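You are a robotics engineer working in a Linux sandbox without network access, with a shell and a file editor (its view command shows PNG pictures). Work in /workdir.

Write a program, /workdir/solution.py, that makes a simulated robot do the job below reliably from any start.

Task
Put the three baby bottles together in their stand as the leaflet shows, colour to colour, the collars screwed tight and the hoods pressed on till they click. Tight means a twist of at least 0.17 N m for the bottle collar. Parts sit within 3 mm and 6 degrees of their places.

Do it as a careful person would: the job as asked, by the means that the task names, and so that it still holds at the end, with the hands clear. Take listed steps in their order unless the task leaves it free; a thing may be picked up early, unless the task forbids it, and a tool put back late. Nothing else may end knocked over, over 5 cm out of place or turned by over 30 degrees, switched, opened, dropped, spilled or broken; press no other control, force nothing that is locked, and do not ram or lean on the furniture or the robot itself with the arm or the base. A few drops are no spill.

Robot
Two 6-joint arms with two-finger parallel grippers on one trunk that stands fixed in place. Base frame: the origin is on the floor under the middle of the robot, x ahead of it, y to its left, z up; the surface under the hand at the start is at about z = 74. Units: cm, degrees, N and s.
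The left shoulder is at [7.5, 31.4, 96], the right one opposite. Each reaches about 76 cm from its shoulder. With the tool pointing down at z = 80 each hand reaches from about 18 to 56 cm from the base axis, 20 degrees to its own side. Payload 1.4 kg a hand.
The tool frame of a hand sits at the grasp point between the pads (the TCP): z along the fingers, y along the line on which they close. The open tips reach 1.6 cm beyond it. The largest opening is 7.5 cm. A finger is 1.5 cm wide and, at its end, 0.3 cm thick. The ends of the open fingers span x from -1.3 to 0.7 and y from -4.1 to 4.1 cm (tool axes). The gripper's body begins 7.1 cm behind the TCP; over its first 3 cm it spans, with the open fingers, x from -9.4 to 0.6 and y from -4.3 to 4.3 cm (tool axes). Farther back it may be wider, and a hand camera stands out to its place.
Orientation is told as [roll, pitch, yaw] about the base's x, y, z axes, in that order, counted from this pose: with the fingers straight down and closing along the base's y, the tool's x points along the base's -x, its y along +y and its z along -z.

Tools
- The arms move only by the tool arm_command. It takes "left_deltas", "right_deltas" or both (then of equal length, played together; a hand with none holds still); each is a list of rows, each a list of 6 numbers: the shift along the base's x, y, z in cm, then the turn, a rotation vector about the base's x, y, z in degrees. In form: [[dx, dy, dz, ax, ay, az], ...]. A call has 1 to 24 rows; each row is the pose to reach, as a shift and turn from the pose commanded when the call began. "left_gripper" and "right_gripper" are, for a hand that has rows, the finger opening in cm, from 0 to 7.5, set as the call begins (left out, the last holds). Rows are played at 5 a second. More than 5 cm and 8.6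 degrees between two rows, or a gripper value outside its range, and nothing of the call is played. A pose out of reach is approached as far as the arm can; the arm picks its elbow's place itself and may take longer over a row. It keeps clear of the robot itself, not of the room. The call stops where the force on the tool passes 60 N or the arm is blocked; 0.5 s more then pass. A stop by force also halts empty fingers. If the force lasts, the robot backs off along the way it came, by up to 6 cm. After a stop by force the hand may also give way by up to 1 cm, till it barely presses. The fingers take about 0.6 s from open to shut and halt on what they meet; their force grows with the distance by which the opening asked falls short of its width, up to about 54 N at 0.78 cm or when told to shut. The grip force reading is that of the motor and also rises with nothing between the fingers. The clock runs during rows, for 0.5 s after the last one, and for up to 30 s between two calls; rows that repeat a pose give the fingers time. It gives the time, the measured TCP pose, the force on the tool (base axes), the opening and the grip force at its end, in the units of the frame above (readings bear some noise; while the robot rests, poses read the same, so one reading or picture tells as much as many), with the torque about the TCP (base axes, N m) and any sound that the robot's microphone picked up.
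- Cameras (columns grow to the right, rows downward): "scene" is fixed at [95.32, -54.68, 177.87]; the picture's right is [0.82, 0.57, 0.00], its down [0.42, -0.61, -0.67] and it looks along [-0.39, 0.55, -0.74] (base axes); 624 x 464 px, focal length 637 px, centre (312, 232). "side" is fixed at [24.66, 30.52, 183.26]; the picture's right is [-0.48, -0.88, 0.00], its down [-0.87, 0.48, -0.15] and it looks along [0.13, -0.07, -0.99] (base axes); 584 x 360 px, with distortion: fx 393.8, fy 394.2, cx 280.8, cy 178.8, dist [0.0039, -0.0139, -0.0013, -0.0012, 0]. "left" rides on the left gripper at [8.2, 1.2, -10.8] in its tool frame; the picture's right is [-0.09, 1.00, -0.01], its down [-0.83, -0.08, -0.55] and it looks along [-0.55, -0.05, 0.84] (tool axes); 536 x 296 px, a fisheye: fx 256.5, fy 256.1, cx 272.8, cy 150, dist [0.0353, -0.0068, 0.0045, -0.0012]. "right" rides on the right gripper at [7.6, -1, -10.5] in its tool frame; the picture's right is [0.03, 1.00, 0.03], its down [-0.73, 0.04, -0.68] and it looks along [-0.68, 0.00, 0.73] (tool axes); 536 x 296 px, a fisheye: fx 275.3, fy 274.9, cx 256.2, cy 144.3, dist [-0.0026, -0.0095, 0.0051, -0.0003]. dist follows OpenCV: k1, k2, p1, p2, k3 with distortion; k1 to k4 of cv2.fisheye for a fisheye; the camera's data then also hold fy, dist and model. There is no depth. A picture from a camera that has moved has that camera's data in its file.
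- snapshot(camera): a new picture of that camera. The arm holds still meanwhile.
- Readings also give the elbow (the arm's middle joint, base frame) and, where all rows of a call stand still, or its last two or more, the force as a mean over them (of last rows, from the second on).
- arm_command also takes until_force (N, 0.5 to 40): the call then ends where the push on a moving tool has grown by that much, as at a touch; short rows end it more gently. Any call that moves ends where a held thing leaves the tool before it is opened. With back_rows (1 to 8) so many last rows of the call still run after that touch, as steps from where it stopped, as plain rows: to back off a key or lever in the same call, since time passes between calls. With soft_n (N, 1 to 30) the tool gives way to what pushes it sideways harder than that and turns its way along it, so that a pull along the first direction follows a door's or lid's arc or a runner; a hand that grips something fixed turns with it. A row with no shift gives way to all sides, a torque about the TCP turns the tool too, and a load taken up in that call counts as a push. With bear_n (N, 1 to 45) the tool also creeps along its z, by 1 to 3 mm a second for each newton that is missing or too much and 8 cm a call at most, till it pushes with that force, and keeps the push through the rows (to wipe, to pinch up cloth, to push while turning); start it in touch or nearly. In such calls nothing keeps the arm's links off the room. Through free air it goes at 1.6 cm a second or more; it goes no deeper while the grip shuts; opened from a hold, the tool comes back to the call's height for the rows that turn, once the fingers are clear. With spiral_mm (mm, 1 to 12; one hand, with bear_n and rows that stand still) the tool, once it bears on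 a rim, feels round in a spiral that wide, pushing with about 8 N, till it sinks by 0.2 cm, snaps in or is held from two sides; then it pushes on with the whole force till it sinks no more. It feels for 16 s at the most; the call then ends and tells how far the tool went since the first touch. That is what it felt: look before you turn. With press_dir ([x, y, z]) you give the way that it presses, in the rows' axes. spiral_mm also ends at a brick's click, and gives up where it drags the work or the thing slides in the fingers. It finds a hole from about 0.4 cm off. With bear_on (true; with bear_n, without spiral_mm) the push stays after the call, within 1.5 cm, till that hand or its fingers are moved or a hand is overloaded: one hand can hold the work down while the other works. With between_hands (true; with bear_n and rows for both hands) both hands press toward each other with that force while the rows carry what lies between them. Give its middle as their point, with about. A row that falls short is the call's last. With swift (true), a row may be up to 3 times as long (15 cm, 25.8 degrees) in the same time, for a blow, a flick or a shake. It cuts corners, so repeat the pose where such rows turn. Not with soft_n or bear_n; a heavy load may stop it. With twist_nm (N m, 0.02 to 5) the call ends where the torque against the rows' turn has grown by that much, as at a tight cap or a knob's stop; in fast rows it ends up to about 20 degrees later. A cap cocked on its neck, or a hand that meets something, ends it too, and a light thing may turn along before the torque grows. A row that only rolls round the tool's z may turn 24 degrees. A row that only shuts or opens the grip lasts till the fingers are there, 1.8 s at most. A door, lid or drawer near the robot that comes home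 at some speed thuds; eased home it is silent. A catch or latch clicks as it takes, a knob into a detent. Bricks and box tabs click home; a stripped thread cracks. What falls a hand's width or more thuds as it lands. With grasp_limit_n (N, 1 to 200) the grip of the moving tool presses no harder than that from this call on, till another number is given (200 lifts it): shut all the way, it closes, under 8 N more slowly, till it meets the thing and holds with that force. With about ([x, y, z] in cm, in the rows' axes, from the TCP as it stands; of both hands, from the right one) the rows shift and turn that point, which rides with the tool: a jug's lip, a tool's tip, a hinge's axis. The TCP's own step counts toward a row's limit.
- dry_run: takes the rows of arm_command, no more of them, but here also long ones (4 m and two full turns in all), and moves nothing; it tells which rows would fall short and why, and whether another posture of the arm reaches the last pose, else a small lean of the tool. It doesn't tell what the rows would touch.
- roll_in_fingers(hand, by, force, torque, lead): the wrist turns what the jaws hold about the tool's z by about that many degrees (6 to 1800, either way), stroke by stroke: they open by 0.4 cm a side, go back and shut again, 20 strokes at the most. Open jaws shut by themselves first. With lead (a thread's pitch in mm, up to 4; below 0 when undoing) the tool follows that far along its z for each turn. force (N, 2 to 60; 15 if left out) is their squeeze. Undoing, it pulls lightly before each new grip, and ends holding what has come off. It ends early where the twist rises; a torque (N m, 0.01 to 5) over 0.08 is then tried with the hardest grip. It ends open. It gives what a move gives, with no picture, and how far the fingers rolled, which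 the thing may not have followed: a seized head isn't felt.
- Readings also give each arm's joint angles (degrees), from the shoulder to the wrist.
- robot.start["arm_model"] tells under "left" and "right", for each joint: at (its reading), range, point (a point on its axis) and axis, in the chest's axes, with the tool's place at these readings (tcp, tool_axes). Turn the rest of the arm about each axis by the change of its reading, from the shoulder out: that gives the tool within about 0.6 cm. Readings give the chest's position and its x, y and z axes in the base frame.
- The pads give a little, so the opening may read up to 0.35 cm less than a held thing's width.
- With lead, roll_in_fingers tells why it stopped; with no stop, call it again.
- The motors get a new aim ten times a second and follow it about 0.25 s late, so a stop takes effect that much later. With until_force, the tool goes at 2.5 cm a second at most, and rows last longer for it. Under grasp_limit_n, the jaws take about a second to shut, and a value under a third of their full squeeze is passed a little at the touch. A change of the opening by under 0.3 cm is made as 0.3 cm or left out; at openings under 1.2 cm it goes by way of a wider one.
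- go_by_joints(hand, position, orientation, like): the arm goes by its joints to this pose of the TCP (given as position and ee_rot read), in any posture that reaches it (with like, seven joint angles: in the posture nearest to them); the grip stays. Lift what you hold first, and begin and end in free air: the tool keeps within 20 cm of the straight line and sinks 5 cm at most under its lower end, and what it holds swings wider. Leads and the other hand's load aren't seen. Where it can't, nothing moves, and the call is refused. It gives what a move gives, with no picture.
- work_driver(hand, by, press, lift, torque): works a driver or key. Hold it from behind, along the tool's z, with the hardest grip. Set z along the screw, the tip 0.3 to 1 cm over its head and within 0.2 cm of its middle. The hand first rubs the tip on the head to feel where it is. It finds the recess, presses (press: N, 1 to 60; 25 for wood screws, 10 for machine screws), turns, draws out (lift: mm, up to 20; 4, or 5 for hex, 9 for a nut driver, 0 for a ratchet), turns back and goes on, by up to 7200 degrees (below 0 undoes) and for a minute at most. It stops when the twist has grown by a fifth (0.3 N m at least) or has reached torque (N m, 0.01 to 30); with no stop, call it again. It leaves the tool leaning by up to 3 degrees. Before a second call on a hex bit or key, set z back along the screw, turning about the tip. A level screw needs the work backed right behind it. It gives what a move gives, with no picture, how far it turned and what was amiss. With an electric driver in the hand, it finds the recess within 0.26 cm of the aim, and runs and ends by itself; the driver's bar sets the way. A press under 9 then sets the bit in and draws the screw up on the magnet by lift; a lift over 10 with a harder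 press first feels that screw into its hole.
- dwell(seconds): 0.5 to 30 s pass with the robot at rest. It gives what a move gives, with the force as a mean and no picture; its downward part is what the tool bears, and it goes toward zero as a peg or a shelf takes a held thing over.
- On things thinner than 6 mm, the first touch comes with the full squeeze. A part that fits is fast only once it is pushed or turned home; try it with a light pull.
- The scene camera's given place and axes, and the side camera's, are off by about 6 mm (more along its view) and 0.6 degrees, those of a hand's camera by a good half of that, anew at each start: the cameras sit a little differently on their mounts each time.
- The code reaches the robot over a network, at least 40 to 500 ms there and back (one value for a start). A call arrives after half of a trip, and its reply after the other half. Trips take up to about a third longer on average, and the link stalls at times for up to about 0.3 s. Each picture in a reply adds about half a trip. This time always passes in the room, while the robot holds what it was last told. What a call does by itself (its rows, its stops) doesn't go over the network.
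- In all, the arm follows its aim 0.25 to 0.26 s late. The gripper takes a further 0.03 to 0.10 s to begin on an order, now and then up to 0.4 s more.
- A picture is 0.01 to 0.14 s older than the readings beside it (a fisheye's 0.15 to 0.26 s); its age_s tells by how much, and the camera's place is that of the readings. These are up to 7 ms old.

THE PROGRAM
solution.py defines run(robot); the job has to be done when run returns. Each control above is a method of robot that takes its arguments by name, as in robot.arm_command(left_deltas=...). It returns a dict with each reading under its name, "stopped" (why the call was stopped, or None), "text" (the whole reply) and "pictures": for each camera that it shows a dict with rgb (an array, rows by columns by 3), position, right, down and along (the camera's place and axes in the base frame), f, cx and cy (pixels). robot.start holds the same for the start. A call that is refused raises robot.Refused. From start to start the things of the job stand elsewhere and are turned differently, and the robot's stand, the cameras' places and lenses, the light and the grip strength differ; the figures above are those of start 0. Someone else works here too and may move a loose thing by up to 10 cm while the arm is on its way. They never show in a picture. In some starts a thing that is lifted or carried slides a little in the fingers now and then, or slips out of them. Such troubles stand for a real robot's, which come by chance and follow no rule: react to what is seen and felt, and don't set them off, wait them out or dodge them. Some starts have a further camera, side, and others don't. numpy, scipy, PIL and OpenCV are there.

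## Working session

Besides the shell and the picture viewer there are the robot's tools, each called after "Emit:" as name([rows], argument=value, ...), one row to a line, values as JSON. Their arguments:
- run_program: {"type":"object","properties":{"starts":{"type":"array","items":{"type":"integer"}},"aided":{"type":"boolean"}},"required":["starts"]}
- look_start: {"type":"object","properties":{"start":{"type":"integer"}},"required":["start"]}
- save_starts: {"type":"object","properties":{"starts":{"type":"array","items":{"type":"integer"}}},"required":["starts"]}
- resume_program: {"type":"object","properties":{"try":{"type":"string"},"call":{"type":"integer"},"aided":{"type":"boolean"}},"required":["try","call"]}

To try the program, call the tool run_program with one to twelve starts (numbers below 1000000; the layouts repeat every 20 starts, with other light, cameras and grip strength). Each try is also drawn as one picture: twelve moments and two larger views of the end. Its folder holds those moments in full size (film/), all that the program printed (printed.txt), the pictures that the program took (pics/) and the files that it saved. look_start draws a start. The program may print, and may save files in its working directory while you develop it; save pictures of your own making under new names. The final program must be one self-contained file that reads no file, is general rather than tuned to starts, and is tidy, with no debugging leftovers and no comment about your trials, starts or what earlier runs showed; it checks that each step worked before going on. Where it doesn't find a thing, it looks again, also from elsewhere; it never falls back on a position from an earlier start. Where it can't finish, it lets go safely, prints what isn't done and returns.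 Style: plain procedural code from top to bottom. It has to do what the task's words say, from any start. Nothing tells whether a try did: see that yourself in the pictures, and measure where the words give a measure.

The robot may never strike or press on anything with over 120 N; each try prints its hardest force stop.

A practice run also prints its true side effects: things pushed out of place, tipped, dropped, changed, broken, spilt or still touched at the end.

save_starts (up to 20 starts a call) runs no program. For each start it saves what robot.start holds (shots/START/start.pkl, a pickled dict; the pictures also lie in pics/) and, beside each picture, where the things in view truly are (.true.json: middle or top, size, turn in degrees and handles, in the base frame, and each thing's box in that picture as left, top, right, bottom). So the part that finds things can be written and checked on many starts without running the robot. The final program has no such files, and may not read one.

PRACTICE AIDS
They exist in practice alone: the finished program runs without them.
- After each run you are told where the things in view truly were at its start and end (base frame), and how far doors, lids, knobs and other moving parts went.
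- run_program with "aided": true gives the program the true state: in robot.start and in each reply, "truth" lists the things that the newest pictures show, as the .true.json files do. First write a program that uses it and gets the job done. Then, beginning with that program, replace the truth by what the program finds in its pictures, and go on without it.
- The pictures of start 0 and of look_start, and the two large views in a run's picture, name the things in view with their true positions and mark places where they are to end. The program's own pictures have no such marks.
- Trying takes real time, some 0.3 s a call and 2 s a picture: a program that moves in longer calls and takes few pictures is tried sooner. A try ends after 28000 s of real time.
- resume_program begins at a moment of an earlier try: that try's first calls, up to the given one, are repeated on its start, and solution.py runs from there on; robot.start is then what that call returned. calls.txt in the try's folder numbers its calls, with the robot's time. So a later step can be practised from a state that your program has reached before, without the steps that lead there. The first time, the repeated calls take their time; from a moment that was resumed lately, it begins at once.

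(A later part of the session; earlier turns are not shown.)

```bash
cd /workdir && cat src/a_head.py src/b_kin.py
```

```text
"""Put three baby bottles together in their stand.

Frames: the robot is commanded in its base frame.  Everything else is worked out
in the table frame, which has the base frame's axes and z = 0 on the table top.
Lengths are in cm; angles are in radians unless a name or a comment says degrees.
"""
import itertools

import cv2
import numpy as np
from scipy.spatial.transform import Rotation

HANDS = ("left", "right")
OTHER = {"left": "right", "right": "left"}
COLOURS = ("green", "yellow", "pink")
UP = np.array([0.0, 0.0, 1.0])

# ---------------------------------------------------------------- the arms

TABLE_HEIGHT = 74.0
SHOULDER = {"left": np.array([6.0, 30.0, 96.0]), "right": np.array([6.0, -30.0, 96.0])}
TOOL_DOWN = np.diag([-1.0, 1.0, -1.0])
WRIST_TO_TCP = np.array([4.4, 0.0, 16.635])
# Joints: swivel, shoulder, elbow, wrist pitch, wrist side, roll.
LOWER = np.radians([-140, -88, 25, -88, -88, -118])
UPPER = np.radians([140, 118, 175, 88, 88, 118])
DEAD_BAND = np.radians([0.2, 0.65, 0.6, 0.55, 0.5, 0.4])
SLIP = np.radians([0.24, 0.42, 0.4, 0.42, 0.36, 0.3])  # how far a joint jumps when it breaks loose
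STIFFNESS = np.array([80.0, 80.0, 80.0, 10.0, 10.0, 10.0])  # N m per radian
PLAY_WIDTH = np.radians(0.17)
SHOULDER_ONLY = np.array([0, 1, 0, 0, 0, 0])

# Sections of a finger: tool z, how far it reaches along tool x, its inner and its outer face.
FINGER = np.array([[1.55, -0.5, 0.01, 0.17], [0.65, -1.4, 0.01, 0.33], [-0.5, -2.4, 0.04, 0.53],
                   [-1.5, -3.25, 0.11, 0.7], [-5.35, -8.2, 0.3, 2.35], [-6.15, -9.4, 0.3, 2.35]])
FINGER_BACK = 0.75
PAD = np.array([-0.1, 0.0, 0.8])  # where a held part's axis crosses the pads, in the tool frame
BEAM = (np.array([-12, -42, 8.5]), np.array([16, 42, 15.5]))  # corners of what the arms stand on

# High poses, as swivel (degrees), distance from the shoulder, pitch and twist (degrees).
PARK = {"left": (35, 26, 5, 0), "right": (-25, 26, 5, 0)}
SURVEY = {"left": [(55, 26, 5, 0), (25, 24, 2, -15), (28, 36, 22, 10), (-12, 34, 22, -10),
                   (-10, 24, 2, 15), (-45, 26, 5, -10), (-45, 38, 24, 10)],
          "right": [(10, 22, -3, 10), (12, 34, 16, -10), (38, 36, 18, 10), (38, 22, -3, -15),
                    (58, 30, 5, 5), (55, 38, 20, -15)]}

# What makes the true hand differ from the read one; the pictures estimate all of it.
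BASE, OFFSET, SAG, PLAY, DRIFT, MOUNT = (slice(k, k + 6) for k in range(0, 36, 6))
CALIBRATION = np.r_[0, 0, -0.25, np.radians([0, -0.85, 0]),
                    np.radians([0, 0, 0.5, 0, 0, 0]),
                    np.radians([0, 0.05, -0.05, 0.55, 0.9, 0]),
                    np.radians([0.15, 0.05, 0.03, 0.03, 0.1, 0.05]),
                    np.zeros(12)]
CALIBRATION_SD = np.r_[1.0, 0.3, 0.3, np.radians([0.2, 0.35, 0.05]),
                       np.radians([0.5, 0.45, 0.6, 2.5, 1.9, 2.5]),
                       np.radians([0, 0.03, 0.12, 0.2, 0.3, 0]),
                       np.radians([0.03, 0.03, 0.02, 0.02, 0.03, 0.02]),
                       np.radians([0.04, 0.05, 0.05, 0.07, 0.07, 0.07]),
                       0.32, 0.24, 0.4, np.radians([0.3, 0.3, 0.3])]

# ---------------------------------------------------------------- the parts

# Half outlines (radius, height) of the round parts, from the bottom up.
PROFILE = {
    "bottle": np.array([[0, 0], [2.26, 0], [2.54, 0.46], [2.55, 8.2], [2.49, 9.0], [2.24, 9.7],
                        [1.86, 10.4], [1.82, 12.2], [0, 12.2]]),
    "vent": np.array([[0, -8.55], [0.43, -8.55], [0.46, -3.1], [1.33, -0.85], [1.33, 0], [1.76, 0],
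                      [1.76, 0.15], [0.84, 0.15], [0.84, 1.23], [0.68, 1.35], [0, 1.35]]),
    "teat": np.array([[0, 0], [1.77, 0], [1.77, 0.19], [1.3, 0.2], [1.34, 1.25], [1.18, 1.76],
                      [0.58, 2.58], [0.57, 3.02], [0.53, 3.52], [0.32, 3.79], [0, 3.8]]),
    "collar": np.array([[0, 0], [2.26, 0], [2.28, 1.1], [2.18, 1.48], [2.0, 2.08], [0, 2.08]]),
    "hood": np.array([[0, 0], [2.31, 0], [2.31, 2.42], [2.24, 3.19], [2.16, 3.77], [1.9, 4.22],
                      [1.68, 4.54], [1.21, 4.71], [0, 4.8]]),
}
# Further circles that show on a part: radius, height, and whether they lie on its top.
MARKINGS = {"bottle": [(2.56, 7.43, False), (2.56, 8.47, False)], "vent": [(0.36, 1.35, True)],
            "teat": [], "collar": [(1.33, 2.07, True)], "hood": []}
# The parts as stacks of cylinders (radius, bottom, top), for keeping clear of them.
SOLID = {"bottle": [(2.55, 0, 9.7), (1.9, 0, 12.2)], "vent": [(1.76, -0.8, 0.15), (0.84, -8.55, 1.35)],
         "teat": [(1.77, 0, 0.2), (1.34, 0, 1.9), (0.7, 0, 3.8)], "collar": [(2.28, 0, 2.1)],
         "hood": [(2.31, 0, 4.8)]}
STAND_SIZE = np.array([13.52, 4.51, 3.33])  # half length, half width, height
RACK_SIZE = np.array([11.0, 2.6, 10.0])
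HOLE_PITCH, HOLE_RADIUS = 8.5, 2.59

# The leaflet's order, and each part's height once it is in its place.
SEAT = {"bottle": 0.78, "vent": 13.0, "teat": 13.17, "collar": 11.62, "hood": 12.95}
# Heights of a part over its place: where it is lined up on its way down, where it has entered, where it is let go.
WAY_DOWN = {"bottle": (4.2, 2.2, 0.1), "vent": (9.6, 0.2, 0.2), "teat": (2.4, 0.1, 0.1),
            "collar": (6.4, 1.2, 0.5), "hood": (5.2, 0.3, 0.3)}
# Per kind: the fingertips' height on the part, the opening that it reads there,
# the opening to come with, the opening to ask for, and the squeeze in N.
GRIP = {"bottle": (7.0, 4.9, 7.5, 0, 25), "vent": (0.35, 1.66, 4.0, 0, 25), "teat": (0.6, 2.66, 4.5, 2.35, 3),
        "collar": (0.3, 4.51, 6.2, 0, 200), "hood": (1.2, 4.52, 6.4, 0, 15)}
TIGHT = 0.5  # N m as the wrist reads it, friction included; well over what the collar needs

# The link to the robot with its newest reading, each arm's state, the things on the table,
# the fixed boxes to keep clear of, the parts in each hole, and the covariance of all estimates.
LINK = {}
ARM = {}
THINGS = []
BOXES = {}
STACKS = {}
BELIEF = {}


class Trouble(Exception):
    """A step could not be done."""

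# ================================================================ geometry

def turn(vector):
    """Rotation matrix of a rotation vector."""
    return cv2.Rodrigues(np.asarray(vector, float))[0]


def turn_vector(matrix):
    return Rotation.from_matrix(matrix).as_rotvec()


def about(axis, angle):
    """Rotation matrix about the x, y or z axis (0, 1, 2)."""
    return turn(np.eye(3)[axis] * angle)


def unit(vector):
    return vector / (np.linalg.norm(vector, axis=-1, keepdims=True) + 1e-12)


def tool_axes(yaw, pitch):
    """Tool axes with level jaws, the fingers leaning forward by pitch from straight down."""
    return about(2, yaw) @ about(1, -pitch) @ TOOL_DOWN


def bearing(hand, point):
    return np.arctan2(point[1] - SHOULDER[hand][1], point[0] - SHOULDER[hand][0])


# ================================================================ kinematics

def chain(hand, q):
    """Joint places and axes, the TCP and the tool axes in the base frame."""
    swivel = about(2, q[0])
    upper = swivel @ about(1, q[1])
    fore = upper @ about(1, q[2] - np.pi / 2)
    wrist = fore @ about(1, q[3] - np.pi / 2)
    palm = wrist @ about(0, q[4])
    tool = palm @ about(2, q[5]) @ TOOL_DOWN
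    links = [SHOULDER[hand], swivel @ [2, 0, 0], upper @ [0, 0, 26.4], fore @ [24.5, 0, 6],
             wrist @ [0, 0, -7.395], np.zeros(3)]
    places = np.cumsum(links, axis=0)
    axes = np.array([UP, swivel[:, 1], swivel[:, 1], swivel[:, 1], wrist[:, 0], palm[:, 2]])
    return places, axes, places[5] + tool @ WRIST_TO_TCP, tool


def forward(hand, q):
    return chain(hand, q)[2:]


def inverse(hand, point, axes):
    """Joint angles for a pose in the base frame, or None beyond the arm's length."""
    wrist = point - axes @ WRIST_TO_TCP - SHOULDER[hand]
    swivel = np.arctan2(wrist[1], wrist[0])
    m = about(2, -swivel) @ axes @ TOOL_DOWN
    pitch = np.arctan2(m[0, 2], m[2, 2])
    x = np.hypot(wrist[0], wrist[1]) - 2 + 7.395 * np.sin(pitch)
    z = wrist[2] + 7.395 * np.cos(pitch)
    fore = np.hypot(24.5, 6)
    cosine = (x * x + z * z - 26.4 ** 2 - fore ** 2) / (2 * 26.4 * fore)
    if abs(cosine) > 1:
        return None
    bend = np.arccos(cosine)
    shoulder = np.arctan2(x, z) - np.arctan2(fore * np.sin(bend), 26.4 + fore * cosine)
    elbow = bend + np.arctan2(6, 24.5)
    return np.array([swivel, shoulder, elbow, pitch - shoulder - elbow + np.pi,
                     np.arcsin(np.clip(-m[1, 2], -1, 1)), np.arctan2(m[1, 0], m[1, 1])])


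def jacobian(hand, q):
    """Motion of the TCP (metres, radians) per radian of each joint."""
    places, axes, tcp, _ = chain(hand, q)
    return np.vstack([np.cross(axes, tcp - places).T / 100, axes.T])


def weight_torques(hand, q):
    """Roughly what the arm's own weight puts on each joint, in N m."""
    places, axes, _, tool = chain(hand, q)
    centres = np.array([places[0], places[1:3].mean(0), places[2:4].mean(0),
                        0.3 * places[3] + 0.7 * places[4], places[4] + tool @ [0, 0, 2],
                        places[4] + tool @ [1, 0, 8]])
    weights = -0.098 * np.array([0, 1.2, 0.9, 0.45, 0.4, 0.6])[:, None] * UP
    return np.array([axes[j] @ np.cross(centres[j:] - places[j], weights[j:]).sum(0)
                     for j in range(6)])


def joint_errors(cal, torques, play):
    return cal[OFFSET] + cal[SAG] * torques + cal[PLAY] * play + cal[DRIFT]


def true_hand(hand, cal, q, torques, play):
    """The TCP and tool axes in the table frame, for joints that read q."""
    point, axes = forward(hand, q + joint_errors(cal, torques, play))
    lean = turn(cal[BASE][3:])
    return (SHOULDER[hand] + cal[BASE][:3] - TABLE_HEIGHT * UP + lean @ (point - SHOULDER[hand]),
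            lean @ axes)


def hand_pose(hand):
    arm = ARM[hand]
    return true_hand(hand, arm["cal"], arm["q"], weight_torques(hand, arm["q"]), arm["play"])


def joints_for(hand, point, axes, margin=0.03):
    """What the joints must read for a pose in the table frame; None if it is out of reach."""
    cal = ARM[hand]["cal"]
    back = turn(-cal[BASE][3:])
    origin = SHOULDER[hand] + cal[BASE][:3] - TABLE_HEIGHT * UP
    q = inverse(hand, SHOULDER[hand] + back @ (point - origin), back @ axes)
    if q is None:
        return None
    q = q - joint_errors(cal, weight_torques(hand, q), 0.0)
    return q if np.all(q > LOWER + margin) and np.all(q < UPPER - margin) else None
```

```bash
cd /workdir && cat src/c_move.py
```

```text
# ================================================================ moving

def take_reading(reply):
    """Note the newest reading, and follow each joint's play and drift."""
    LINK["now"] = reply
    LINK["clicks"] += any(sound in str(reply.get("heard")) for sound in ("snap", "click"))
    for hand, arm in ARM.items():
        axes = Rotation.from_euler("xyz", reply[hand + "_ee_rot"], degrees=True).as_matrix()
        q = inverse(hand, np.array(reply[hand + "_position"], float), axes @ TOOL_DOWN)
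        if q is None:
            continue
        step = q - arm["q"]
        step[np.abs(step) < np.radians(0.02)] = 0
        arm["q"] = q
        arm["play"] = np.clip(arm["play"] - step / PLAY_WIDTH, -1, 1)
        keep = np.exp(-np.sqrt(np.abs(step) / np.radians(8)))
        rows = arm["index"][DRIFT]
        cov = BELIEF["cov"]
        arm["cal"][DRIFT] *= keep
        cov[rows] *= keep[:, None]
        cov[:, rows] *= keep
        cov[rows, rows] += (1 - keep ** 2) * CALIBRATION_SD[DRIFT] ** 2


def jaw_width(hand):
    return LINK["now"][hand + "_gripper_width"]


def wrench(hand):
    return np.r_[LINK["now"][hand + "_force"], LINK["now"][hand + "_moment"]]


def anchor(hand):
    """After a call that ended early: make the motors aim at the very pose that they read."""
    now, robot = LINK["now"], LINK["robot"]
    ARM[hand]["aim"] = ARM[hand]["q"]
    try:
        take_reading(robot.go_by_joints(hand=hand, position=now[hand + "_position"],
                                        orientation=now[hand + "_ee_rot"], like=now[hand + "_joint angles"]))
    except robot.Refused:
        pass


def play_aims(hand, aims, opening=None, **options):
    """Send the motors' aim through these joint angles, one row each."""
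    arm = ARM[hand]
    for first in range(0, len(aims), 24):
        part = aims[first:first + 24]
        point, axes = forward(hand, arm["aim"])
        rows = []
        for aim in part:
            row_point, row_axes = forward(hand, aim)
            rows.append(np.r_[row_point - point, np.degrees(turn_vector(row_axes @ axes.T))].tolist())
        order = {hand + "_deltas": rows, **options}
        if opening is not None:
            order[hand + "_gripper"] = float(opening)
        reply = LINK["robot"].arm_command(**order)
        take_reading(reply)
        arm["aim"] = np.array(part[-1])
        if reply["stopped"] or any("out of reach" in key for key in reply):
            for each in HANDS:
                anchor(each)
            raise Trouble(reply["stopped"] or "the %s arm fell short of a pose" % hand)


def in_rows(hand, waypoints, speed, start=None):
    """Rows from the present aim, or from start, through these joint angles, at most speed cm apart."""
    rows, last = [], ARM[hand]["aim"] if start is None else start
    for goal in waypoints:
        count = 1
        while True:
            steps = np.linspace(last, goal, count + 1)
            poses = [forward(hand, q) for q in steps]
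            worst = max(max(np.linalg.norm(b[0] - a[0]) / speed,
                            np.linalg.norm(turn_vector(b[1] @ a[1].T)) / np.radians(7.5))
                        for a, b in zip(poses, poses[1:]))
            if worst <= 1:
                break
            count = max(count + 1, int(count * worst))
        rows += list(steps[1:])
        last = goal
    return rows


def line_joints(hand, start, goal, spacing):
    """Joint angles along the straight line between two poses; None if it leaves the reach."""
    twist = turn_vector(goal[1] @ start[1].T)
    length = max(np.linalg.norm(goal[0] - start[0]) / spacing, np.linalg.norm(twist) / np.radians(6.5))
    count = max(1, int(np.ceil(length)))
    path = [joints_for(hand, start[0] + k * (goal[0] - start[0]), turn(k * twist) @ start[1],
                       0.03 if k == 1 else 0.01) for k in np.linspace(0, 1, count + 1)[1:]]
    return None if any(q is None for q in path) else path


def with_lead(hand, path, share=0.75):
    """Aims that lead each moving joint by its friction and its play, so that it keeps to the path."""
    arm = ARM[hand]
    slack = arm["cal"][PLAY]
    last, side, aims = arm["q"] + slack * arm["play"], np.zeros(6), []
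    for q in path:
        moves = np.abs(q - last) > np.radians(0.05)
        side = np.where(moves, np.sign(q - last), side)
        last = np.where(moves, q, last)
        aims.append(np.where(side == 0, arm["q"], q + side * (slack + share * DEAD_BAND)))
    return aims


def follow(hand, path, opening=None):
    play_aims(hand, in_rows(hand, with_lead(hand, path), 4.8), opening)


def eased_aim(hand):
    """The present aim, taken back so far that no joint is about to slip."""
    arm = ARM[hand]
    return arm["q"] + np.clip(arm["aim"] - arm["q"], -0.4 * DEAD_BAND, 0.4 * DEAD_BAND)


def settle(hand, point, axes, within, lever=PAD, movable=1):
    """Bring the point that rides at lever from the TCP to its place, by the fewest slips of the joints."""
    arm, goal = ARM[hand], joints_for(hand, point, axes, 0.0)
    if goal is None:
        return
    motion = jacobian(hand, goal).T
    effect = np.c_[(100 * motion[:, :3] + np.cross(motion[:, 3:], axes @ lever)) * [1, 1, 0.5], 2.5 * motion[:, 3:]]
    for nudge in range(14):
        slack = arm["cal"][PLAY]
        miss = (goal - arm["q"] - slack * arm["play"]) * movable
        nearest = np.round((miss + slack * (np.sign(miss) + arm["play"])) / SLIP)
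        slips = np.array(list(itertools.product(*({0, n - 1, n, n + 1} for n in nearest)))) * movable
        moves = slips * SLIP + slack * (np.clip(arm["play"] - slips * SLIP / PLAY_WIDTH, -1, 1) - arm["play"])
        best = slips[np.argmin(np.linalg.norm((moves - miss) @ effect, axis=1) + 0.012 * (slips != 0).sum(1))]
        if np.linalg.norm(miss @ effect) <= within * (1 + nudge / 12) or not best.any():
            return
        side = np.sign(best)
        lead = np.clip((arm["aim"] - arm["q"]) * side + 0.45 * SLIP, 0.85 * DEAD_BAND, 2.5 * DEAD_BAND)
        aim = np.where(best == 0, eased_aim(hand), arm["q"] + side * (lead - SLIP) + best * SLIP)
        play_aims(hand, in_rows(hand, [np.clip(aim, LOWER, UPPER)], 0.8))


def swung_up(hand, point, axes, height):
    """The pose from which the shoulder alone lowers the hand by this height to the given one."""
    q = joints_for(hand, point, axes)
    if q is None:
        raise Trouble("the %s hand cannot reach a pose" % hand)
    q = q + SHOULDER_ONLY * height / (100 * jacobian(hand, q)[2, 1])
    return true_hand(hand, ARM[hand]["cal"], q, weight_torques(hand, q), 0.0)


def go(hand, point, axes, speed=3.5, within=None, opening=None, lever=PAD):
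    """Move the hand in a straight line; with within, end that close to the pose."""
    path = line_joints(hand, hand_pose(hand), (point, axes), speed)
    if path is None:
        raise Trouble("the %s hand cannot reach a pose" % hand)
    follow(hand, path, opening)
    if within is not None:
        settle(hand, point, axes, within, lever)


def rise(hand, height):
    point, axes = hand_pose(hand)
    go(hand, point + height * UP, axes, speed=1.5)


def set_jaws(hand, opening, force=200, rows=5):
    """Open or shut the jaws. A soft part's first touch may end the call, which is then made again."""
    for _ in range(3):
        try:
            return play_aims(hand, in_rows(hand, [eased_aim(hand)] * rows, 2.0), opening, grasp_limit_n=force)
        except Trouble:
            pass
    raise Trouble("the %s jaws do not come to rest" % hand)


def bearing_down(hand, q, force):
    """The aim that makes the hand at q push down with this force."""
    return q - jacobian(hand, q)[2] * force / STIFFNESS


def press(hand, force):
    """Push down where the hand is; a force of zero lets the arm relax."""
    play_aims(hand, in_rows(hand, [bearing_down(hand, ARM[hand]["q"], force)], 0.8))
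```

```bash
cd /workdir && cat src/d_see.py
```

```text
# ================================================================ pictures

def project(shot, points):
    """Pixels of points given in a hand camera's frame."""
    radius = np.hypot(points[..., 0], points[..., 1]) + 1e-9
    angle = np.arctan2(radius, points[..., 2])
    scale = angle * np.polyval(np.r_[shot["dist"][::-1], 1], angle ** 2) / radius
    return points[..., :2] * scale[..., None] * [shot["f"], shot["fy"]] + [shot["cx"], shot["cy"]]


def rays(shot, pixels):
    """Unit rays of pixels, in a hand camera's frame."""
    plane = (np.asarray(pixels, float) - [shot["cx"], shot["cy"]]) / [shot["f"], shot["fy"]]
    bent = np.linalg.norm(plane, axis=-1, keepdims=True) + 1e-9
    angle = bent
    for _ in range(5):
        angle = bent / np.polyval(np.r_[shot["dist"][::-1], 1], angle ** 2)
    return np.concatenate([plane / bent * np.sin(angle), np.cos(angle)], axis=-1)


def sample(image, pixels):
    flat = pixels.astype(np.float32).reshape(len(pixels), -1, 2)
    values = cv2.remap(image, flat[..., 0], flat[..., 1], cv2.INTER_LINEAR,
                       borderMode=cv2.BORDER_REPLICATE)
    return values.reshape(pixels.shape[:-1] + image.shape[2:])


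def picture_pose(picture):
    u, _, v = np.linalg.svd(np.c_[picture["right"], picture["down"], picture["along"]])
    return np.array(picture["position"], float), u @ v


def take_shot(hand):
    """A picture of a hand's camera, with the arm's state when it was taken."""
    arm = ARM[hand]
    shot = dict(LINK["robot"].snapshot(camera=hand)["pictures"][hand])
    place, axes = picture_pose(shot)
    tool = axes @ arm["mount"][1].T
    q = inverse(hand, place - tool @ arm["mount"][0], tool)
    q = arm["q"] if q is None else q
    shot.update(hand=hand, q=q, torques=weight_torques(hand, q), play=arm["play"].copy(),
                opening=jaw_width(hand))
    return develop(shot)


def develop(shot):
    """Add the colour and edge images that the fits work on."""
    lab = cv2.cvtColor(shot["rgb"].astype(np.float32) / 255, cv2.COLOR_RGB2Lab)
    smooth = cv2.GaussianBlur(lab * np.float32([0.8, 1, 1]), (0, 0), 0.7)
    gx = cv2.Scharr(smooth, cv2.CV_32F, 1, 0) / 32
    gy = cv2.Scharr(smooth, cv2.CV_32F, 0, 1) / 32
    xx, yy, xy = (gx * gx).sum(2), (gy * gy).sum(2), (gx * gy).sum(2)
    grain = cv2.GaussianBlur(np.dstack([xx - yy, 2 * xy]) / (xx + yy + 4)[..., None], (0, 0), 0.8)
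    shot.update(lab=lab, smooth=smooth, grain=grain, free=free_view(shot))
    return shot


def camera_pose(shot, holder=None, cal=None):
    """The camera's place and axes: in the table frame, or in its own hand's if that is the holder."""
    arm = ARM[shot["hand"]]
    cal = arm["cal"] if cal is None else cal
    place = arm["mount"][0] + cal[MOUNT][:3]
    axes = turn(cal[MOUNT][3:]) @ arm["mount"][1]
    if holder:
        return place, axes
    point, tool = true_hand(shot["hand"], cal, shot["q"], shot["torques"], shot["play"])
    return point + tool @ place, tool @ axes


def camera_jacobian(shot, holder):
    """Shift and turn of the camera per unit of each calibration value."""
    key = ("jacobian", holder)
    if key not in shot:
        cal = ARM[shot["hand"]]["cal"]
        place, axes = camera_pose(shot, holder)
        columns = []
        for change in np.eye(len(cal)) * 1e-4:
            new_place, new_axes = camera_pose(shot, holder, cal + change)
            spin = new_axes @ axes.T
            columns.append(np.r_[new_place - place, spin[2, 1], spin[0, 2], spin[1, 0]] / 1e-4)
        shot[key] = np.array(columns).T
    return shot[key]


def free_view(shot):
    """Where the picture is not taken up by the hand itself."""
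    place, axes = camera_pose(shot, shot["hand"])
    taken = np.zeros(shot["rgb"].shape[:2], np.uint8)
    for corners in hand_hulls(shot["opening"]):
        share = np.linspace(0, 1, 9)[:, None, None, None]
        points = (corners[:, None] * share + corners[None] * (1 - share)).reshape(-1, 3)
        pixels = np.round(project(shot, (points - place) @ axes)).astype(np.int32)
        cv2.fillConvexPoly(taken, cv2.convexHull(pixels), 1)
    taken = cv2.dilate(taken, np.ones((5, 5), np.uint8))
    taken[:4] = taken[-4:] = taken[:, :4] = taken[:, -4:] = 1
    return taken == 0


def hand_hulls(opening):
    """Corners of the fingers' sections and of the gripper's body, in the tool frame."""
    hulls = []
    for side, pair in itertools.product((-1, 1), zip(FINGER, FINGER[1:])):
        hulls.append(np.array([[x, side * (opening / 2 + y), z] for z, far, *faces in pair
                               for x in (FINGER_BACK, far) for y in faces]))
    wide = max(opening / 2 + FINGER[-1, 3], 4.3)
    return hulls + [np.array(list(itertools.product((-9.4, FINGER_BACK), (-wide, wide), (-11, -6.1))))]


# ================================================================ outlines of the parts

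def circle(radius, height, step):
    """Points of a level circle, their tangents and their outward directions."""
    count = max(12, int(2 * np.pi * radius / step))
    angles = (np.arange(count) + 0.5) * 2 * np.pi / count
    out = np.c_[np.cos(angles), np.sin(angles), np.zeros(count)]
    return out * radius + height * UP, np.cross(UP, out), out


def hidden_by(profile, points, eye, grow):
    """Which points a round part hides from the eye; all in that part's frame."""
    low, high = profile[:, 1].min(), profile[:, 1].max()
    reach = np.hypot(profile[:, 0].max(), (high - low) / 2)
    towards = eye - points
    distance = np.linalg.norm(towards, axis=1, keepdims=True)
    towards = towards / distance
    nearest = ((UP * (low + high) / 2 - points) * towards).sum(1, keepdims=True)
    along = np.clip(nearest + np.linspace(-reach, reach, int(reach * 12)), 0.05, distance)
    probes = points[:, None] + along[..., None] * towards[:, None]
    wall = np.interp(probes[..., 2], profile[1:-1, 1], profile[1:-1, 0])
    return ((probes[..., 2] > low - grow) & (probes[..., 2] < high + grow)
            & (np.hypot(probes[..., 0], probes[..., 1]) < wall + grow)).any(1)


def round_outline(kind, eye, step):
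    """Points, tangents and outward normals of the edges that the eye sees on a round part."""
    profile = PROFILE[kind]
    edges = np.diff(profile, axis=0)
    normals = unit(np.c_[edges[:, 1], -edges[:, 0]])
    away, side = np.hypot(eye[0], eye[1]) + 1e-9, np.arctan2(eye[1], eye[0])
    pieces = []
    for k, ((radius, height), edge, normal) in enumerate(zip(profile, edges, normals)):
        cosine = (radius * normal[0] - normal[1] * (eye[2] - height)) / (normal[0] * away + 1e-9)
        if abs(cosine) < 1:
            for angle in (side + np.arccos(cosine), side - np.arccos(cosine)):
                out = np.array([np.cos(angle), np.sin(angle), 0])
                start, run = radius * out + height * UP, edge[0] * out + edge[1] * UP
                count = int(np.linalg.norm(np.cross(run, unit(eye - start))) / step + 0.5)
                share = (np.arange(count)[:, None] + 0.5) / max(count, 1)
                pieces.append((start + share * run, np.tile(unit(run), (count, 1)),
                               np.tile(normal[0] * out + normal[1] * UP, (count, 1))))
        if k and edges[k - 1, 0] * edge[1] > edges[k - 1, 1] * edge[0]:
            points, tangents, out = circle(radius, height, step)
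            below, above = (n[0] * out + n[1] * UP for n in (normals[k - 1], normal))
            a, b = (((eye - points) * n).sum(1, keepdims=True) for n in (below, above))
            rim = (a * b < 0)[:, 0]
            pieces.append((points[rim], tangents[rim], unit(below * abs(b) + above * abs(a))[rim]))
    for radius, height, on_top in MARKINGS[kind]:
        points, tangents, out = circle(radius, height, step)
        shown = (unit(eye - points) * (UP if on_top else out)).sum(1) > 0.2
        pieces.append((points[shown], tangents[shown], out[shown]))
    points, tangents, out = (np.concatenate(column) for column in zip(*pieces))
    shown = ~hidden_by(profile, points, eye, -0.05)
    return points[shown], tangents[shown], out[shown]


def stand_outline(eye, step):
    """The rims of the stand's holes and its outline."""
    pieces = []
    for k in (-1, 0, 1):
        points, tangents, out = circle(HOLE_RADIUS, STAND_SIZE[2], step)
        pieces.append((points + [k * HOLE_PITCH, 0, 0], tangents, out))
    for axis, sign in itertools.product((0, 1), (-1, 1)):
        out, along = sign * np.eye(3)[axis], np.eye(3)[1 - axis]
        places = np.arange(0.4 - STAND_SIZE[1 - axis], STAND_SIZE[1 - axis] - 0.3, 1.5 * step)[:, None]
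        height = 0 if eye @ out > STAND_SIZE[axis] else STAND_SIZE[2]
        pieces.append((out * STAND_SIZE[axis] + places * along + height * UP,
                       np.tile(along, (len(places), 1)), np.tile(out, (len(places), 1))))
    return [np.concatenate(column) for column in zip(*pieces)]


def finger_outline(opening):
    """The outer edge, the tip and the inner edge of both open fingers, in the tool frame."""
    pieces = []
    for side in (-1, 1):
        outer = [[FINGER_BACK, side * (opening / 2 + y), z] for z, _, _, y in FINGER[:5]]
        inner = [[far, side * (opening / 2 + y), z] for z, far, y, _ in FINGER[:4]]
        tip = [FINGER_BACK, side * opening / 2, FINGER[0, 0]]
        for line, out in ((outer, side), ([tip] + inner, -side)):
            for start, end in zip(np.array(line), np.array(line[1:])):
                count = max(1, int(np.linalg.norm(end - start) / 0.15))
                share = (np.arange(count)[:, None] + 0.5) / count
                pieces.append((start + share * (end - start), np.tile(unit(end - start), (count, 1)),
                               np.tile([0.0, out, 0.0], (count, 1))))
    return [np.concatenate(column) for column in zip(*pieces)]


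def seen_from(shot, thing):
    """A thing's origin and axes in the camera's frame; the jaws may have squashed the axes."""
    place, axes = camera_pose(shot, thing["holder"])
    squashed = thing["holder"] and thing["kind"] not in ("bottle", "fingers")
    squash = min(1, shot["opening"] / GRIP[thing["kind"]][1]) if squashed else 1
    return axes.T @ (thing["at"] - place), axes.T @ np.diag([1, max(squash, 0.6), 1]) @ thing["axes"]


def in_sight(shot, things):
    """The things that could show in this picture, each with its pose in the camera's frame."""
    return [(thing, *seen_from(shot, thing)) for thing in things
            if thing["shown"] and thing["holder"] in (None, shot["hand"])]


def behind_boxes(shot, points):
    """Which points, in the camera's frame, the stand or the rack hides."""
    place, axes = camera_pose(shot)
    hidden = np.zeros(len(points), bool)
    for origin, box_axes, low, high in BOXES.values():
        eye, towards = (place - origin) @ box_axes, points @ axes.T @ box_axes + 1e-9
        crossings = np.sort([(low + 0.5 - eye) / towards, (high - 0.5 - eye) / towards], axis=0)
        hidden |= np.maximum(crossings[0].max(1), 0) < np.minimum(crossings[1].min(1), 1)
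    return hidden


def visible_edges(shot, thing, origin, axes, others):
    """A thing's unhidden edges in the camera's frame, and the share of its outline that they are."""
    eye = -np.linalg.solve(axes, origin)
    step = 2.5 * np.linalg.norm(origin + 2 * axes[:, 2]) / shot["f"]
    points, tangents, out = (stand_outline(eye, step) if thing["kind"] == "stand"
                             else round_outline(thing["kind"], eye, step))
    hung = thing["kind"] == "vent" and not thing["holder"] and thing["at"][2] > 5
    shown = points[:, 2] >= (0 if hung else -np.inf)
    total = max(shown.sum(), 1)
    points, tangents, out = points @ axes.T + origin, tangents @ axes.T, out @ axes.T
    pixels = np.clip(np.round(project(shot, points)), 0, np.array(shot["free"].shape[::-1]) - 1).astype(int)
    shown &= shot["free"][pixels[:, 1], pixels[:, 0]] & (unit(points)[:, 2] > 0.52)
    shown &= ~behind_boxes(shot, points)
    for other, other_origin, other_axes in others:
        if other is thing or other["kind"] == "stand" or not shown.any():
            continue
        profile = PROFILE[other["kind"]]
        middle = other_origin + other_axes[:, 2] * (profile[0, 1] + profile[-1, 1]) / 2
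        near = shown & (np.linalg.norm(np.cross(unit(points), middle), axis=1) < np.ptp(profile[:, 1]) / 2 + 3)
        if near.any():
            into = np.linalg.inv(other_axes)
            shown[near] = ~hidden_by(profile, (points[near] - other_origin) @ into.T, -into @ other_origin, 0.1)
    return points[shown], tangents[shown], out[shown], shown.sum() / total


# ================================================================ fitting outlines to pictures

def edge_pixels(shot, points, tangents, out):
    """Pixels of edge points, the edges' outward normals, and the pixels moved per cm."""
    pixels = project(shot, points)
    slopes = (project(shot, points[:, None] + np.eye(3) * 1e-3) - pixels[:, None]) / 1e-3
    normals = unit(np.einsum("nij,ni->nj", slopes, tangents)[:, ::-1] * [1, -1])
    across = np.einsum("nij,nj->ni", slopes, normals)
    sign = np.where((across * out).sum(1) < 0, -1, 1)[:, None]
    return pixels, normals * sign, across * sign


def best_shift(shot, pixels, normals, spread):
    """The shift of an outline, within its expected spread, that lays it best on the picture's edges."""
    reach = int(min(3 * np.sqrt(np.linalg.eigvalsh(spread)[1]) + 1, 36))
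    stride = 1 + reach // 14
    grid = np.arange(-(reach // stride), reach // stride + 1) * stride
    shifts = np.stack(np.meshgrid(grid, grid), -1).reshape(-1, 2)
    some = slice(None, None, 1 + len(pixels) // 90)
    nx, ny = normals[some].T
    grain = sample(shot["grain"], pixels[some, None] + shifts)
    score = np.einsum("nsk,kn->s", grain, np.array([nx * nx - ny * ny, 2 * nx * ny])) / len(nx)
    unlikely = np.einsum("si,ij,sj->s", shifts, np.linalg.inv(spread + np.eye(2)), shifts)
    return shifts[np.argmax(score - 0.012 * unlikely)]


def find_edges(shot, pixels, normals, reach):
    """Along each normal: the offset of the likeliest edge and its weight."""
    offsets = np.arange(-reach - 1, reach + 1.01, 0.5)
    values = sample(shot["smooth"], pixels[:, None] + offsets[:, None] * normals[:, None])
    slope = np.linalg.norm(values[:, 2:] - values[:, :-2], axis=2)
    before, middle, after, offsets = slope[:, :-2], slope[:, 1:-1], slope[:, 2:], offsets[2:-2]
    merit = np.where((middle >= before) & (middle > after), middle * np.exp(-0.5 * (offsets / reach) ** 2), 0)
    best = (np.arange(len(pixels)), merit.argmax(1))
    bend = np.minimum((before - 2 * middle + after)[best], -1e-6)
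    strength = middle[best] * (merit[best] > 0)
    return (offsets[best[1]] + np.clip(0.25 * (before - after)[best] / bend, -0.5, 0.5),
            strength ** 2 / (strength ** 2 + 6))


def fit_edges(shot, edges, origin, cov):
    """Fit edges to the picture, given the covariance of their shift and turn about origin.

    Gives that shift and turn, the information on it, and the share of the edges that matched.
    """
    points, tangents, out = edges
    prior = np.linalg.inv(cov + np.eye(6) * 1e-9)
    arms = points - origin
    centre = points.mean(0)
    slopes = (project(shot, centre + np.eye(3) * 1e-3) - project(shot, centre)).T / 1e-3
    lever = slopes @ np.c_[np.eye(3), np.cross(np.eye(3), centre - origin).T]
    trust = min(1.0, 30 / len(points)) / 0.35 ** 2
    change = np.zeros(6)
    pixels, normals, _ = edge_pixels(shot, points, tangents, out)
    spread = lever @ cov @ lever.T
    if np.trace(spread) > 0.7:
        shift = best_shift(shot, pixels, normals, spread)
        change = cov @ lever.T @ np.linalg.solve(spread + 0.1 * np.eye(2), shift)
    for reach in (3.0, 2.5, 2.0, 1.5) if np.trace(spread) > 0.7 else (2.0, 1.5):
        spin = turn(change[3:]).T
        pixels, normals, across = edge_pixels(shot, origin + change[:3] + arms @ spin, tangents @ spin, out @ spin)
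        miss, weight = find_edges(shot, pixels, normals, reach)
        rows = np.c_[across, np.cross(arms @ spin, across)]
        step = np.zeros(6)
        for _ in range(3):
            robust = trust * weight / (1 + ((miss - rows @ step) / (0.35 * reach)) ** 2)
            information = rows.T @ (rows * robust[:, None])
            step = np.linalg.solve(information + prior, rows.T @ (robust * miss) - prior @ change)
        change = change + step
    nx, ny = normals.T
    grain = sample(shot["grain"], pixels)
    aligned = grain[:, 0] * (nx * nx - ny * ny) + grain[:, 1] * 2 * nx * ny
    match = np.mean((np.abs(miss - rows @ step) < 0.9) & (aligned > 0.15))
    return change, information, match


# ================================================================ the estimate

def new_rows(count):
    size = len(BELIEF["cov"])
    BELIEF["cov"] = np.pad(BELIEF["cov"], (0, count))
    return np.arange(size, size + count)


def forget(rows, deviations):
    """Make these values independent of all else, and uncertain by so much."""
    cov = BELIEF["cov"]
    cov[rows] = 0
    cov[:, rows] = 0
    cov[rows, rows] = np.square(deviations)


def put_thing(thing, at, axes, deviations, holder=None):
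    """Say where a thing is taken to be: on the table's frame, or riding in a hand's."""
    if "index" not in thing:
        thing["index"] = new_rows(6)
        THINGS.append(thing)
    thing.update(at=np.array(at, float), axes=axes, holder=holder, shown=True)
    forget(thing["index"], deviations)


def loosen(things, pivot, deviations):
    """Allow for these things having shifted, and turned about the pivot, as one."""
    rows = np.concatenate([thing["index"] for thing in things])
    motion = np.vstack([np.block([[np.eye(3), np.cross(np.eye(3), thing["at"] - pivot).T],
                                  [np.zeros((3, 3)), np.eye(3)]]) for thing in things]) * deviations
    BELIEF["cov"][np.ix_(rows, rows)] += motion @ motion.T


def sensitivity(shot, thing):
    """The rows of the estimate that a thing's look depends on, and how it moves with them."""
    place, axes = camera_pose(shot, thing["holder"])
    camera = camera_jacobian(shot, thing["holder"])
    moved = np.vstack([camera[:3] + np.cross(camera[3:].T, thing["at"] - place).T, camera[3:]])
    rows, slopes = ARM[shot["hand"]]["index"], -moved
    if "index" in thing:
        rows, slopes = np.r_[rows, thing["index"]], np.c_[slopes, np.eye(6)]
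    return rows, np.kron(np.eye(2), axes.T) @ slopes


def absorb(rows, slopes, change, information):
    """Kalman update of arms and things with one fitted outline."""
    cov = BELIEF["cov"]
    link = cov[:, rows] @ slopes.T
    spread = slopes @ link[rows] + np.eye(6) * 1e-9
    step = link @ np.linalg.solve(spread, change)
    cov -= link @ np.linalg.solve(np.eye(6) + information @ spread, information) @ link.T
    cov[:] = (cov + cov.T) / 2
    for arm in ARM.values():
        arm["cal"] += step[arm["index"]]
    for thing in THINGS:
        part = step[thing["index"]]
        thing["at"] = thing["at"] + part[:3]
        thing["axes"] = turn(part[3:]) @ thing["axes"]


def observe(shot, thing):
    """Fit one thing and learn from it. True if it is there, False if not, None if it is out of view."""
    origin, axes = seen_from(shot, thing)
    if unit(origin + 2 * axes[:, 2])[2] < 0.3:
        return None
    *edges, share = visible_edges(shot, thing, origin, axes, in_sight(shot, THINGS))
    if len(edges[0]) < 14 or share < 0.25:
        return None
    rows, slopes = sensitivity(shot, thing)
    cov = slopes @ BELIEF["cov"][np.ix_(rows, rows)] @ slopes.T
    change, information, match = fit_edges(shot, edges, origin, cov)
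    thing["match"] = match
    if match < (0.45 if thing["kind"] == "bottle" or thing["holder"] else 0.55):
        return False if share > 0.5 else None
    absorb(rows, slopes, change, information * (0.3 if thing["kind"] == "bottle" else 1))
    return True


def observe_fingers(shot):
    """Learn how the camera sits on the hand from where the open fingers show."""
    fingers = {"kind": "fingers", "at": np.zeros(3), "axes": np.eye(3), "holder": shot["hand"]}
    origin, axes = seen_from(shot, fingers)
    points, tangents, out = (column @ axes.T for column in finger_outline(shot["opening"]))
    rows, slopes = sensitivity(shot, fingers)
    cov = slopes @ BELIEF["cov"][np.ix_(rows, rows)] @ slopes.T
    fits = []
    for depth in (0, -1, 1, -2, 2):
        shift = unit(origin) * depth * np.sqrt(unit(origin) @ cov[:3, :3] @ unit(origin))
        change, information, match = fit_edges(shot, (points + origin + shift, tangents, out), origin + shift, cov)
        fits.append((match, change + np.r_[shift, 0, 0, 0], information))
    match, change, information = max(fits, key=lambda fit: fit[0])
    if match > 0.7:
        absorb(rows, slopes, change, information)
        shot["free"] = free_view(shot)


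def look(hand, shot=None):
    """Take a picture and bring the estimate up to date with it."""
    shot = shot or take_shot(hand)
    order = sorted(in_sight(shot, THINGS), key=lambda seen: (
        seen[0]["kind"] == "bottle", np.trace(BELIEF["cov"][np.ix_(seen[0]["index"], seen[0]["index"])]) > 0.1,
        seen[0]["kind"] != "stand", np.linalg.norm(seen[1])))
    for thing in THINGS:
        thing["seen"] = None
    for thing, _, _ in order:
        thing["seen"] = observe(shot, thing)
        if thing["kind"] == "stand":
            BOXES["stand"] = (thing["at"], thing["axes"], STAND_SIZE * [-1, -1, 0], STAND_SIZE)
    return shot


def begin(robot):
    """Set up the arms' state from the first reading."""
    start = robot.start
    for state in (LINK, ARM, THINGS, BOXES, STACKS):
        state.clear()
    LINK.update(robot=robot, clicks=0)
    STACKS.update({colour: [] for colour in COLOURS})
    BELIEF["cov"] = np.zeros((0, 0))
    for hand in HANDS:
        point = np.array(start[hand + "_position"], float)
        tool = Rotation.from_euler("xyz", start[hand + "_ee_rot"], degrees=True).as_matrix() @ TOOL_DOWN
        place, axes = picture_pose(start["pictures"][hand])
        q = inverse(hand, point, tool)
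        ARM[hand] = {"q": q, "aim": q, "play": np.zeros(6), "cal": CALIBRATION.copy(),
                     "index": new_rows(len(CALIBRATION)),
                     "mount": (tool.T @ (place - point), tool.T @ axes)}
    doubt_arms()
    take_reading(start)


def doubt_arms():
    """Give the calibration its first uncertainty; the table's height is shared by both arms."""
    for arm in ARM.values():
        forget(arm["index"], CALIBRATION_SD)
    heights = [arm["index"][2] for arm in ARM.values()]
    BELIEF["cov"][np.ix_(heights, heights)] += 0.8 ** 2
```

```bash
cd /workdir && cat src/f_plan.py
```

```text
# ================================================================ keeping clear

def world_pose(thing):
    """A thing's origin and axes in the table frame, whether or not it is held."""
    if thing["holder"] is None:
        return thing["at"], thing["axes"]
    point, axes = hand_pose(thing["holder"])
    return point + axes @ thing["at"], axes @ thing["axes"]


def held_by(hand):
    return [thing for thing in THINGS if thing["holder"] == hand]


def hand_points(hand, opening):
    """Points all over the fingers, the gripper's body and the camera, in the tool frame."""
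    depths = np.array([1.55, 0.8, 0, -0.8, -1.6, -2.6, -3.7, -4.9, -6.15])
    sections = zip(depths, *(np.interp(-depths, -FINGER[:, 0], FINGER[:, k]) for k in (1, 2, 3)))
    fingers = [[x, side * (opening / 2 + y), z] for z, far, *faces in sections
               for x in np.linspace(far, FINGER_BACK, int(3 - 0.6 * far)) for y in faces for side in (-1, 1)]
    body = itertools.product(np.linspace(-9.4, FINGER_BACK, 7), np.linspace(-4.5, 4.5, 7), [-7])
    wrist = itertools.product(np.linspace(-9.4, FINGER_BACK, 5), (-5.5, -2, 2, 5.5), (-9.5, -12))
    camera = ARM[hand]["mount"][0] + list(itertools.product((-4, -1.5, 1.7), (-1.7, 1.7), (-2, 1.2)))
    return np.vstack([fingers, list(body), list(wrist), camera])


def load_points(hand):
    """Points all over what the hand holds, in the tool frame."""
    rings = [thing["at"] + circle(radius, height, 9)[0] @ thing["axes"].T
             for thing in held_by(hand) for radius, bottom, top in SOLID[thing["kind"]]
             for height in np.arange(bottom, top, 2.0)]
    return np.vstack(rings + [np.zeros((0, 3))])


def hand_boxes(hand):
    """The room that a hand takes up, as boxes."""
    pose, camera = hand_pose(hand), ARM[hand]["mount"][0]
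    return [(*pose, camera - 2, camera + 2), (*pose, np.array([-9.4, -6, -22]), np.array([FINGER_BACK, 6, -4])),
            (*pose, np.array([-5, -4.8, -4]), np.array([FINGER_BACK, 4.8, FINGER[0, 0]]))]


def distances(hand, cloud, ignore=(), boxes=()):
    """How far points in the table frame are from the boxes and from the parts that the hand doesn't hold."""
    least = np.full(cloud.shape[:-1], np.inf)
    for origin, axes, low, high in [*BOXES.values(), (np.zeros(3), np.eye(3), *BEAM), *boxes]:
        local = (cloud - origin) @ axes
        least = np.minimum(least, np.maximum(low - local, local - high).max(-1))
    for thing in THINGS:
        if (thing["shown"] and thing["kind"] in SOLID and thing["holder"] != hand
                and not any(thing is other for other in ignore)):
            origin, axes = world_pose(thing)
            x, y, z = np.moveaxis((cloud - origin) @ axes, -1, 0)
            for radius, bottom, top in SOLID[thing["kind"]]:
                least = np.minimum(least, np.max([np.hypot(x, y) - radius, bottom - z, z - top], axis=0))
    return least


def room(hand, poses, points, ignore=(), boxes=()):
    """For each pose, the least gap around points that ride on the hand.

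    The fingertips may come closer to what lies below them than the rest may.
    """
    cloud = np.array([point + points @ axes.T for point, axes in poses])
    cloud[..., 2] += np.clip(points[:, 2] - 0.4, 0, 1.1) * (points[:, 2] <= FINGER[0, 0])
    return np.minimum(distances(hand, cloud, ignore, boxes), cloud[..., 2]).min(1)


def raised(hand, pose, height, least_pull):
    """The pose lifted to a height and drawn toward the shoulder, farther if the reach demands it."""
    point, axes = np.r_[pose[0][:2], max(pose[0][2], height)], pose[1]
    inward = unit((SHOULDER[hand] - point) * [1, 1, 0])
    for pull in range(least_pull, 22, 2):
        if joints_for(hand, point + pull * inward, axes) is not None:
            return point + pull * inward, axes
    return pose


def travel(hand, point, axes, opening=None):
    """Go to a pose in free air by the lowest way that keeps clear of everything."""
    arm, start, goal = ARM[hand], hand_pose(hand), (point, axes)
    points = np.vstack([hand_points(hand, max(opening or 0, jaw_width(hand))), load_points(hand)])
    ways = []
    for pull, height in itertools.product((0, 10), (0, 9, 13, 17, 20, 23, 26, 29, 32)):
        first, last = raised(hand, start, height, pull), raised(hand, goal, height, pull)
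        up, down = line_joints(hand, start, first, 3.0), line_joints(hand, last, goal, 3.0)
        over = joints_for(hand, *last)
        if down is None or over is None:
            continue
        up = up or [arm["q"]]
        path = up + in_rows(hand, [over], 4.0, up[-1]) + down
        poses = [true_hand(hand, arm["cal"], q, weight_torques(hand, q), 0.0)
                 for q in [arm["q"]] + in_rows(hand, path, 1.5, arm["q"])]
        gaps = room(hand, poses, points, boxes=hand_boxes(OTHER[hand]))
        track = np.array([pose[0][:2] for pose in poses])
        wanted = np.min([gaps[end] - 0.2 + 0.4 * np.linalg.norm(track - track[end], axis=1)
                         for end in (0, -1)], axis=0)
        ways.append(((gaps - np.minimum(wanted, 1.8)).min(), path))
        if ways[-1][0] >= 0:
            break
    spare, path = max(ways, key=lambda way: way[0], default=(-np.inf, None))
    if spare < -1.0:
        raise Trouble("the %s hand has no clear way" % hand)
    follow(hand, path, opening)


def high_pose(hand, swivel, reach, pitch, twist):
    point = SHOULDER[hand] * [1, 1, 0] + about(2, np.radians(swivel)) @ [reach, 0, min(24 + pitch / 2, 27)]
    return point, tool_axes(*np.radians([swivel + twist, pitch]))


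def park(hand):
    """Take a hand out of the other one's way."""
    point, axes = high_pose(hand, *PARK[hand])
    if np.linalg.norm(hand_pose(hand)[0] - point) > 4:
        travel(hand, point, axes)


# ================================================================ choosing poses

def swing(start, end):
    """The smallest rotation that takes one direction to another."""
    normal = np.cross(start, end)
    return turn(unit(normal) * np.arctan2(np.linalg.norm(normal), start @ end))


def hand_yaw(hand):
    axes = hand_pose(hand)[1]
    return np.arctan2(-axes[0, 1], axes[1, 1])


def grasp_pose(thing, yaw, pitch):
    """The hand's pose that has the fingertips at their height on a part."""
    axes, along = tool_axes(yaw, pitch), thing["axes"][:, 2]
    corners = np.array([[x, 0, FINGER[0, 0]] for x in (FINGER[0, 1], FINGER_BACK)])
    drop = -((corners - PAD) @ axes.T @ along).min()
    return thing["at"] + (GRIP[thing["kind"]][0] + drop) * along - axes @ PAD, axes


def grip_of(thing, pose):
    """How a thing that stands free would sit in a hand at this pose."""
    return {"kind": thing["kind"], "at": (thing["at"] - pose[0]) @ pose[1], "axes": pose[1].T @ thing["axes"]}


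def grip_pitch(grip):
    """The hand's pitch that has the held part upright."""
    return np.arctan2(-grip["axes"][0, 2], -grip["axes"][2, 2])


def carry_pose(grip, at, yaw):
    """The hand's pose that has the held part upright at this place."""
    axes = tool_axes(yaw, grip_pitch(grip))
    axes = swing(axes @ grip["axes"][:, 2], UP) @ axes
    return at - axes @ grip["at"], axes


def pose_cost(hand, pose, lift, points, ignore):
    """How awkward it is to work at a pose and rise from it; infinite if it can't be done."""
    joints = [joints_for(hand, pose[0] + height * UP, pose[1], 0.1) for height in (0, lift)]
    if any(q is None for q in joints):
        return np.inf
    gap = room(hand, [pose], points, ignore)[0]
    if gap < 0.3:
        return np.inf
    stretch = max(0, np.radians(55) - min(q[2] for q in joints))
    return abs(joints[0][4]) + abs(joints[0][5]) + 30 * stretch ** 2 + 4 * max(0, 1.3 - gap)


def yaw_costs(hand, grip, at, lift, ignore=()):
    """The hand's yaws around a place, and the cost of having the held part there at each."""
    yaws = bearing(hand, at) + np.radians(np.arange(-105, 106, 15))
    points = hand_points(hand, GRIP[grip["kind"]][2])
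    return yaws, np.array([pose_cost(hand, carry_pose(grip, at, yaw), lift, points, ignore) for yaw in yaws])


def widest_sweep(yaws, costs):
    """The ends of the longest unbroken run of easy yaws."""
    runs = [[yaw for yaw, _ in run] for easy, run in
            itertools.groupby(zip(yaws, costs), lambda pair: pair[1] < min(costs.min() + 1.3, 99)) if easy]
    best = max(runs, key=len, default=[0])
    return best[0], best[-1]


def grasps(hand, thing, most_pitch):
    """The ways to take a thing: for each pitch the cost, the best yaw and that pitch."""
    points = hand_points(hand, GRIP[thing["kind"]][2])
    yaws = bearing(hand, thing["at"]) + np.radians(np.arange(-105, 106, 15))
    found = []
    for pitch in np.radians(np.arange(6, most_pitch + 1, 4)):
        cost, yaw = min((pose_cost(hand, grasp_pose(thing, yaw, pitch), lift_height(thing), points, [thing]), yaw)
                        for yaw in yaws)
        if cost < np.inf:
            found.append((cost + 5 * abs(pitch - np.radians(10)), yaw, pitch))
    return found


def easy_to_take(hands, thing, most_pitch):
    """Whether one of the hands can still take a thing once the bottles are in the stand."""
    BOXES["bottles"] = (*BOXES["stand"][:2], np.array([-11, -2.6, 0]), np.array([11, 2.6, 18]))
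    easy = any(grasps(hand, thing, most_pitch) for hand in hands)
    del BOXES["bottles"]
    return easy


def lift_height(thing):
    """How far the hand goes straight down to take a thing, and straight up with it."""
    return {"bottle": 6.5, "vent": 9.8, "teat": 4.5, "collar": 3.5, "hood": 5.0}[thing["kind"]]
```

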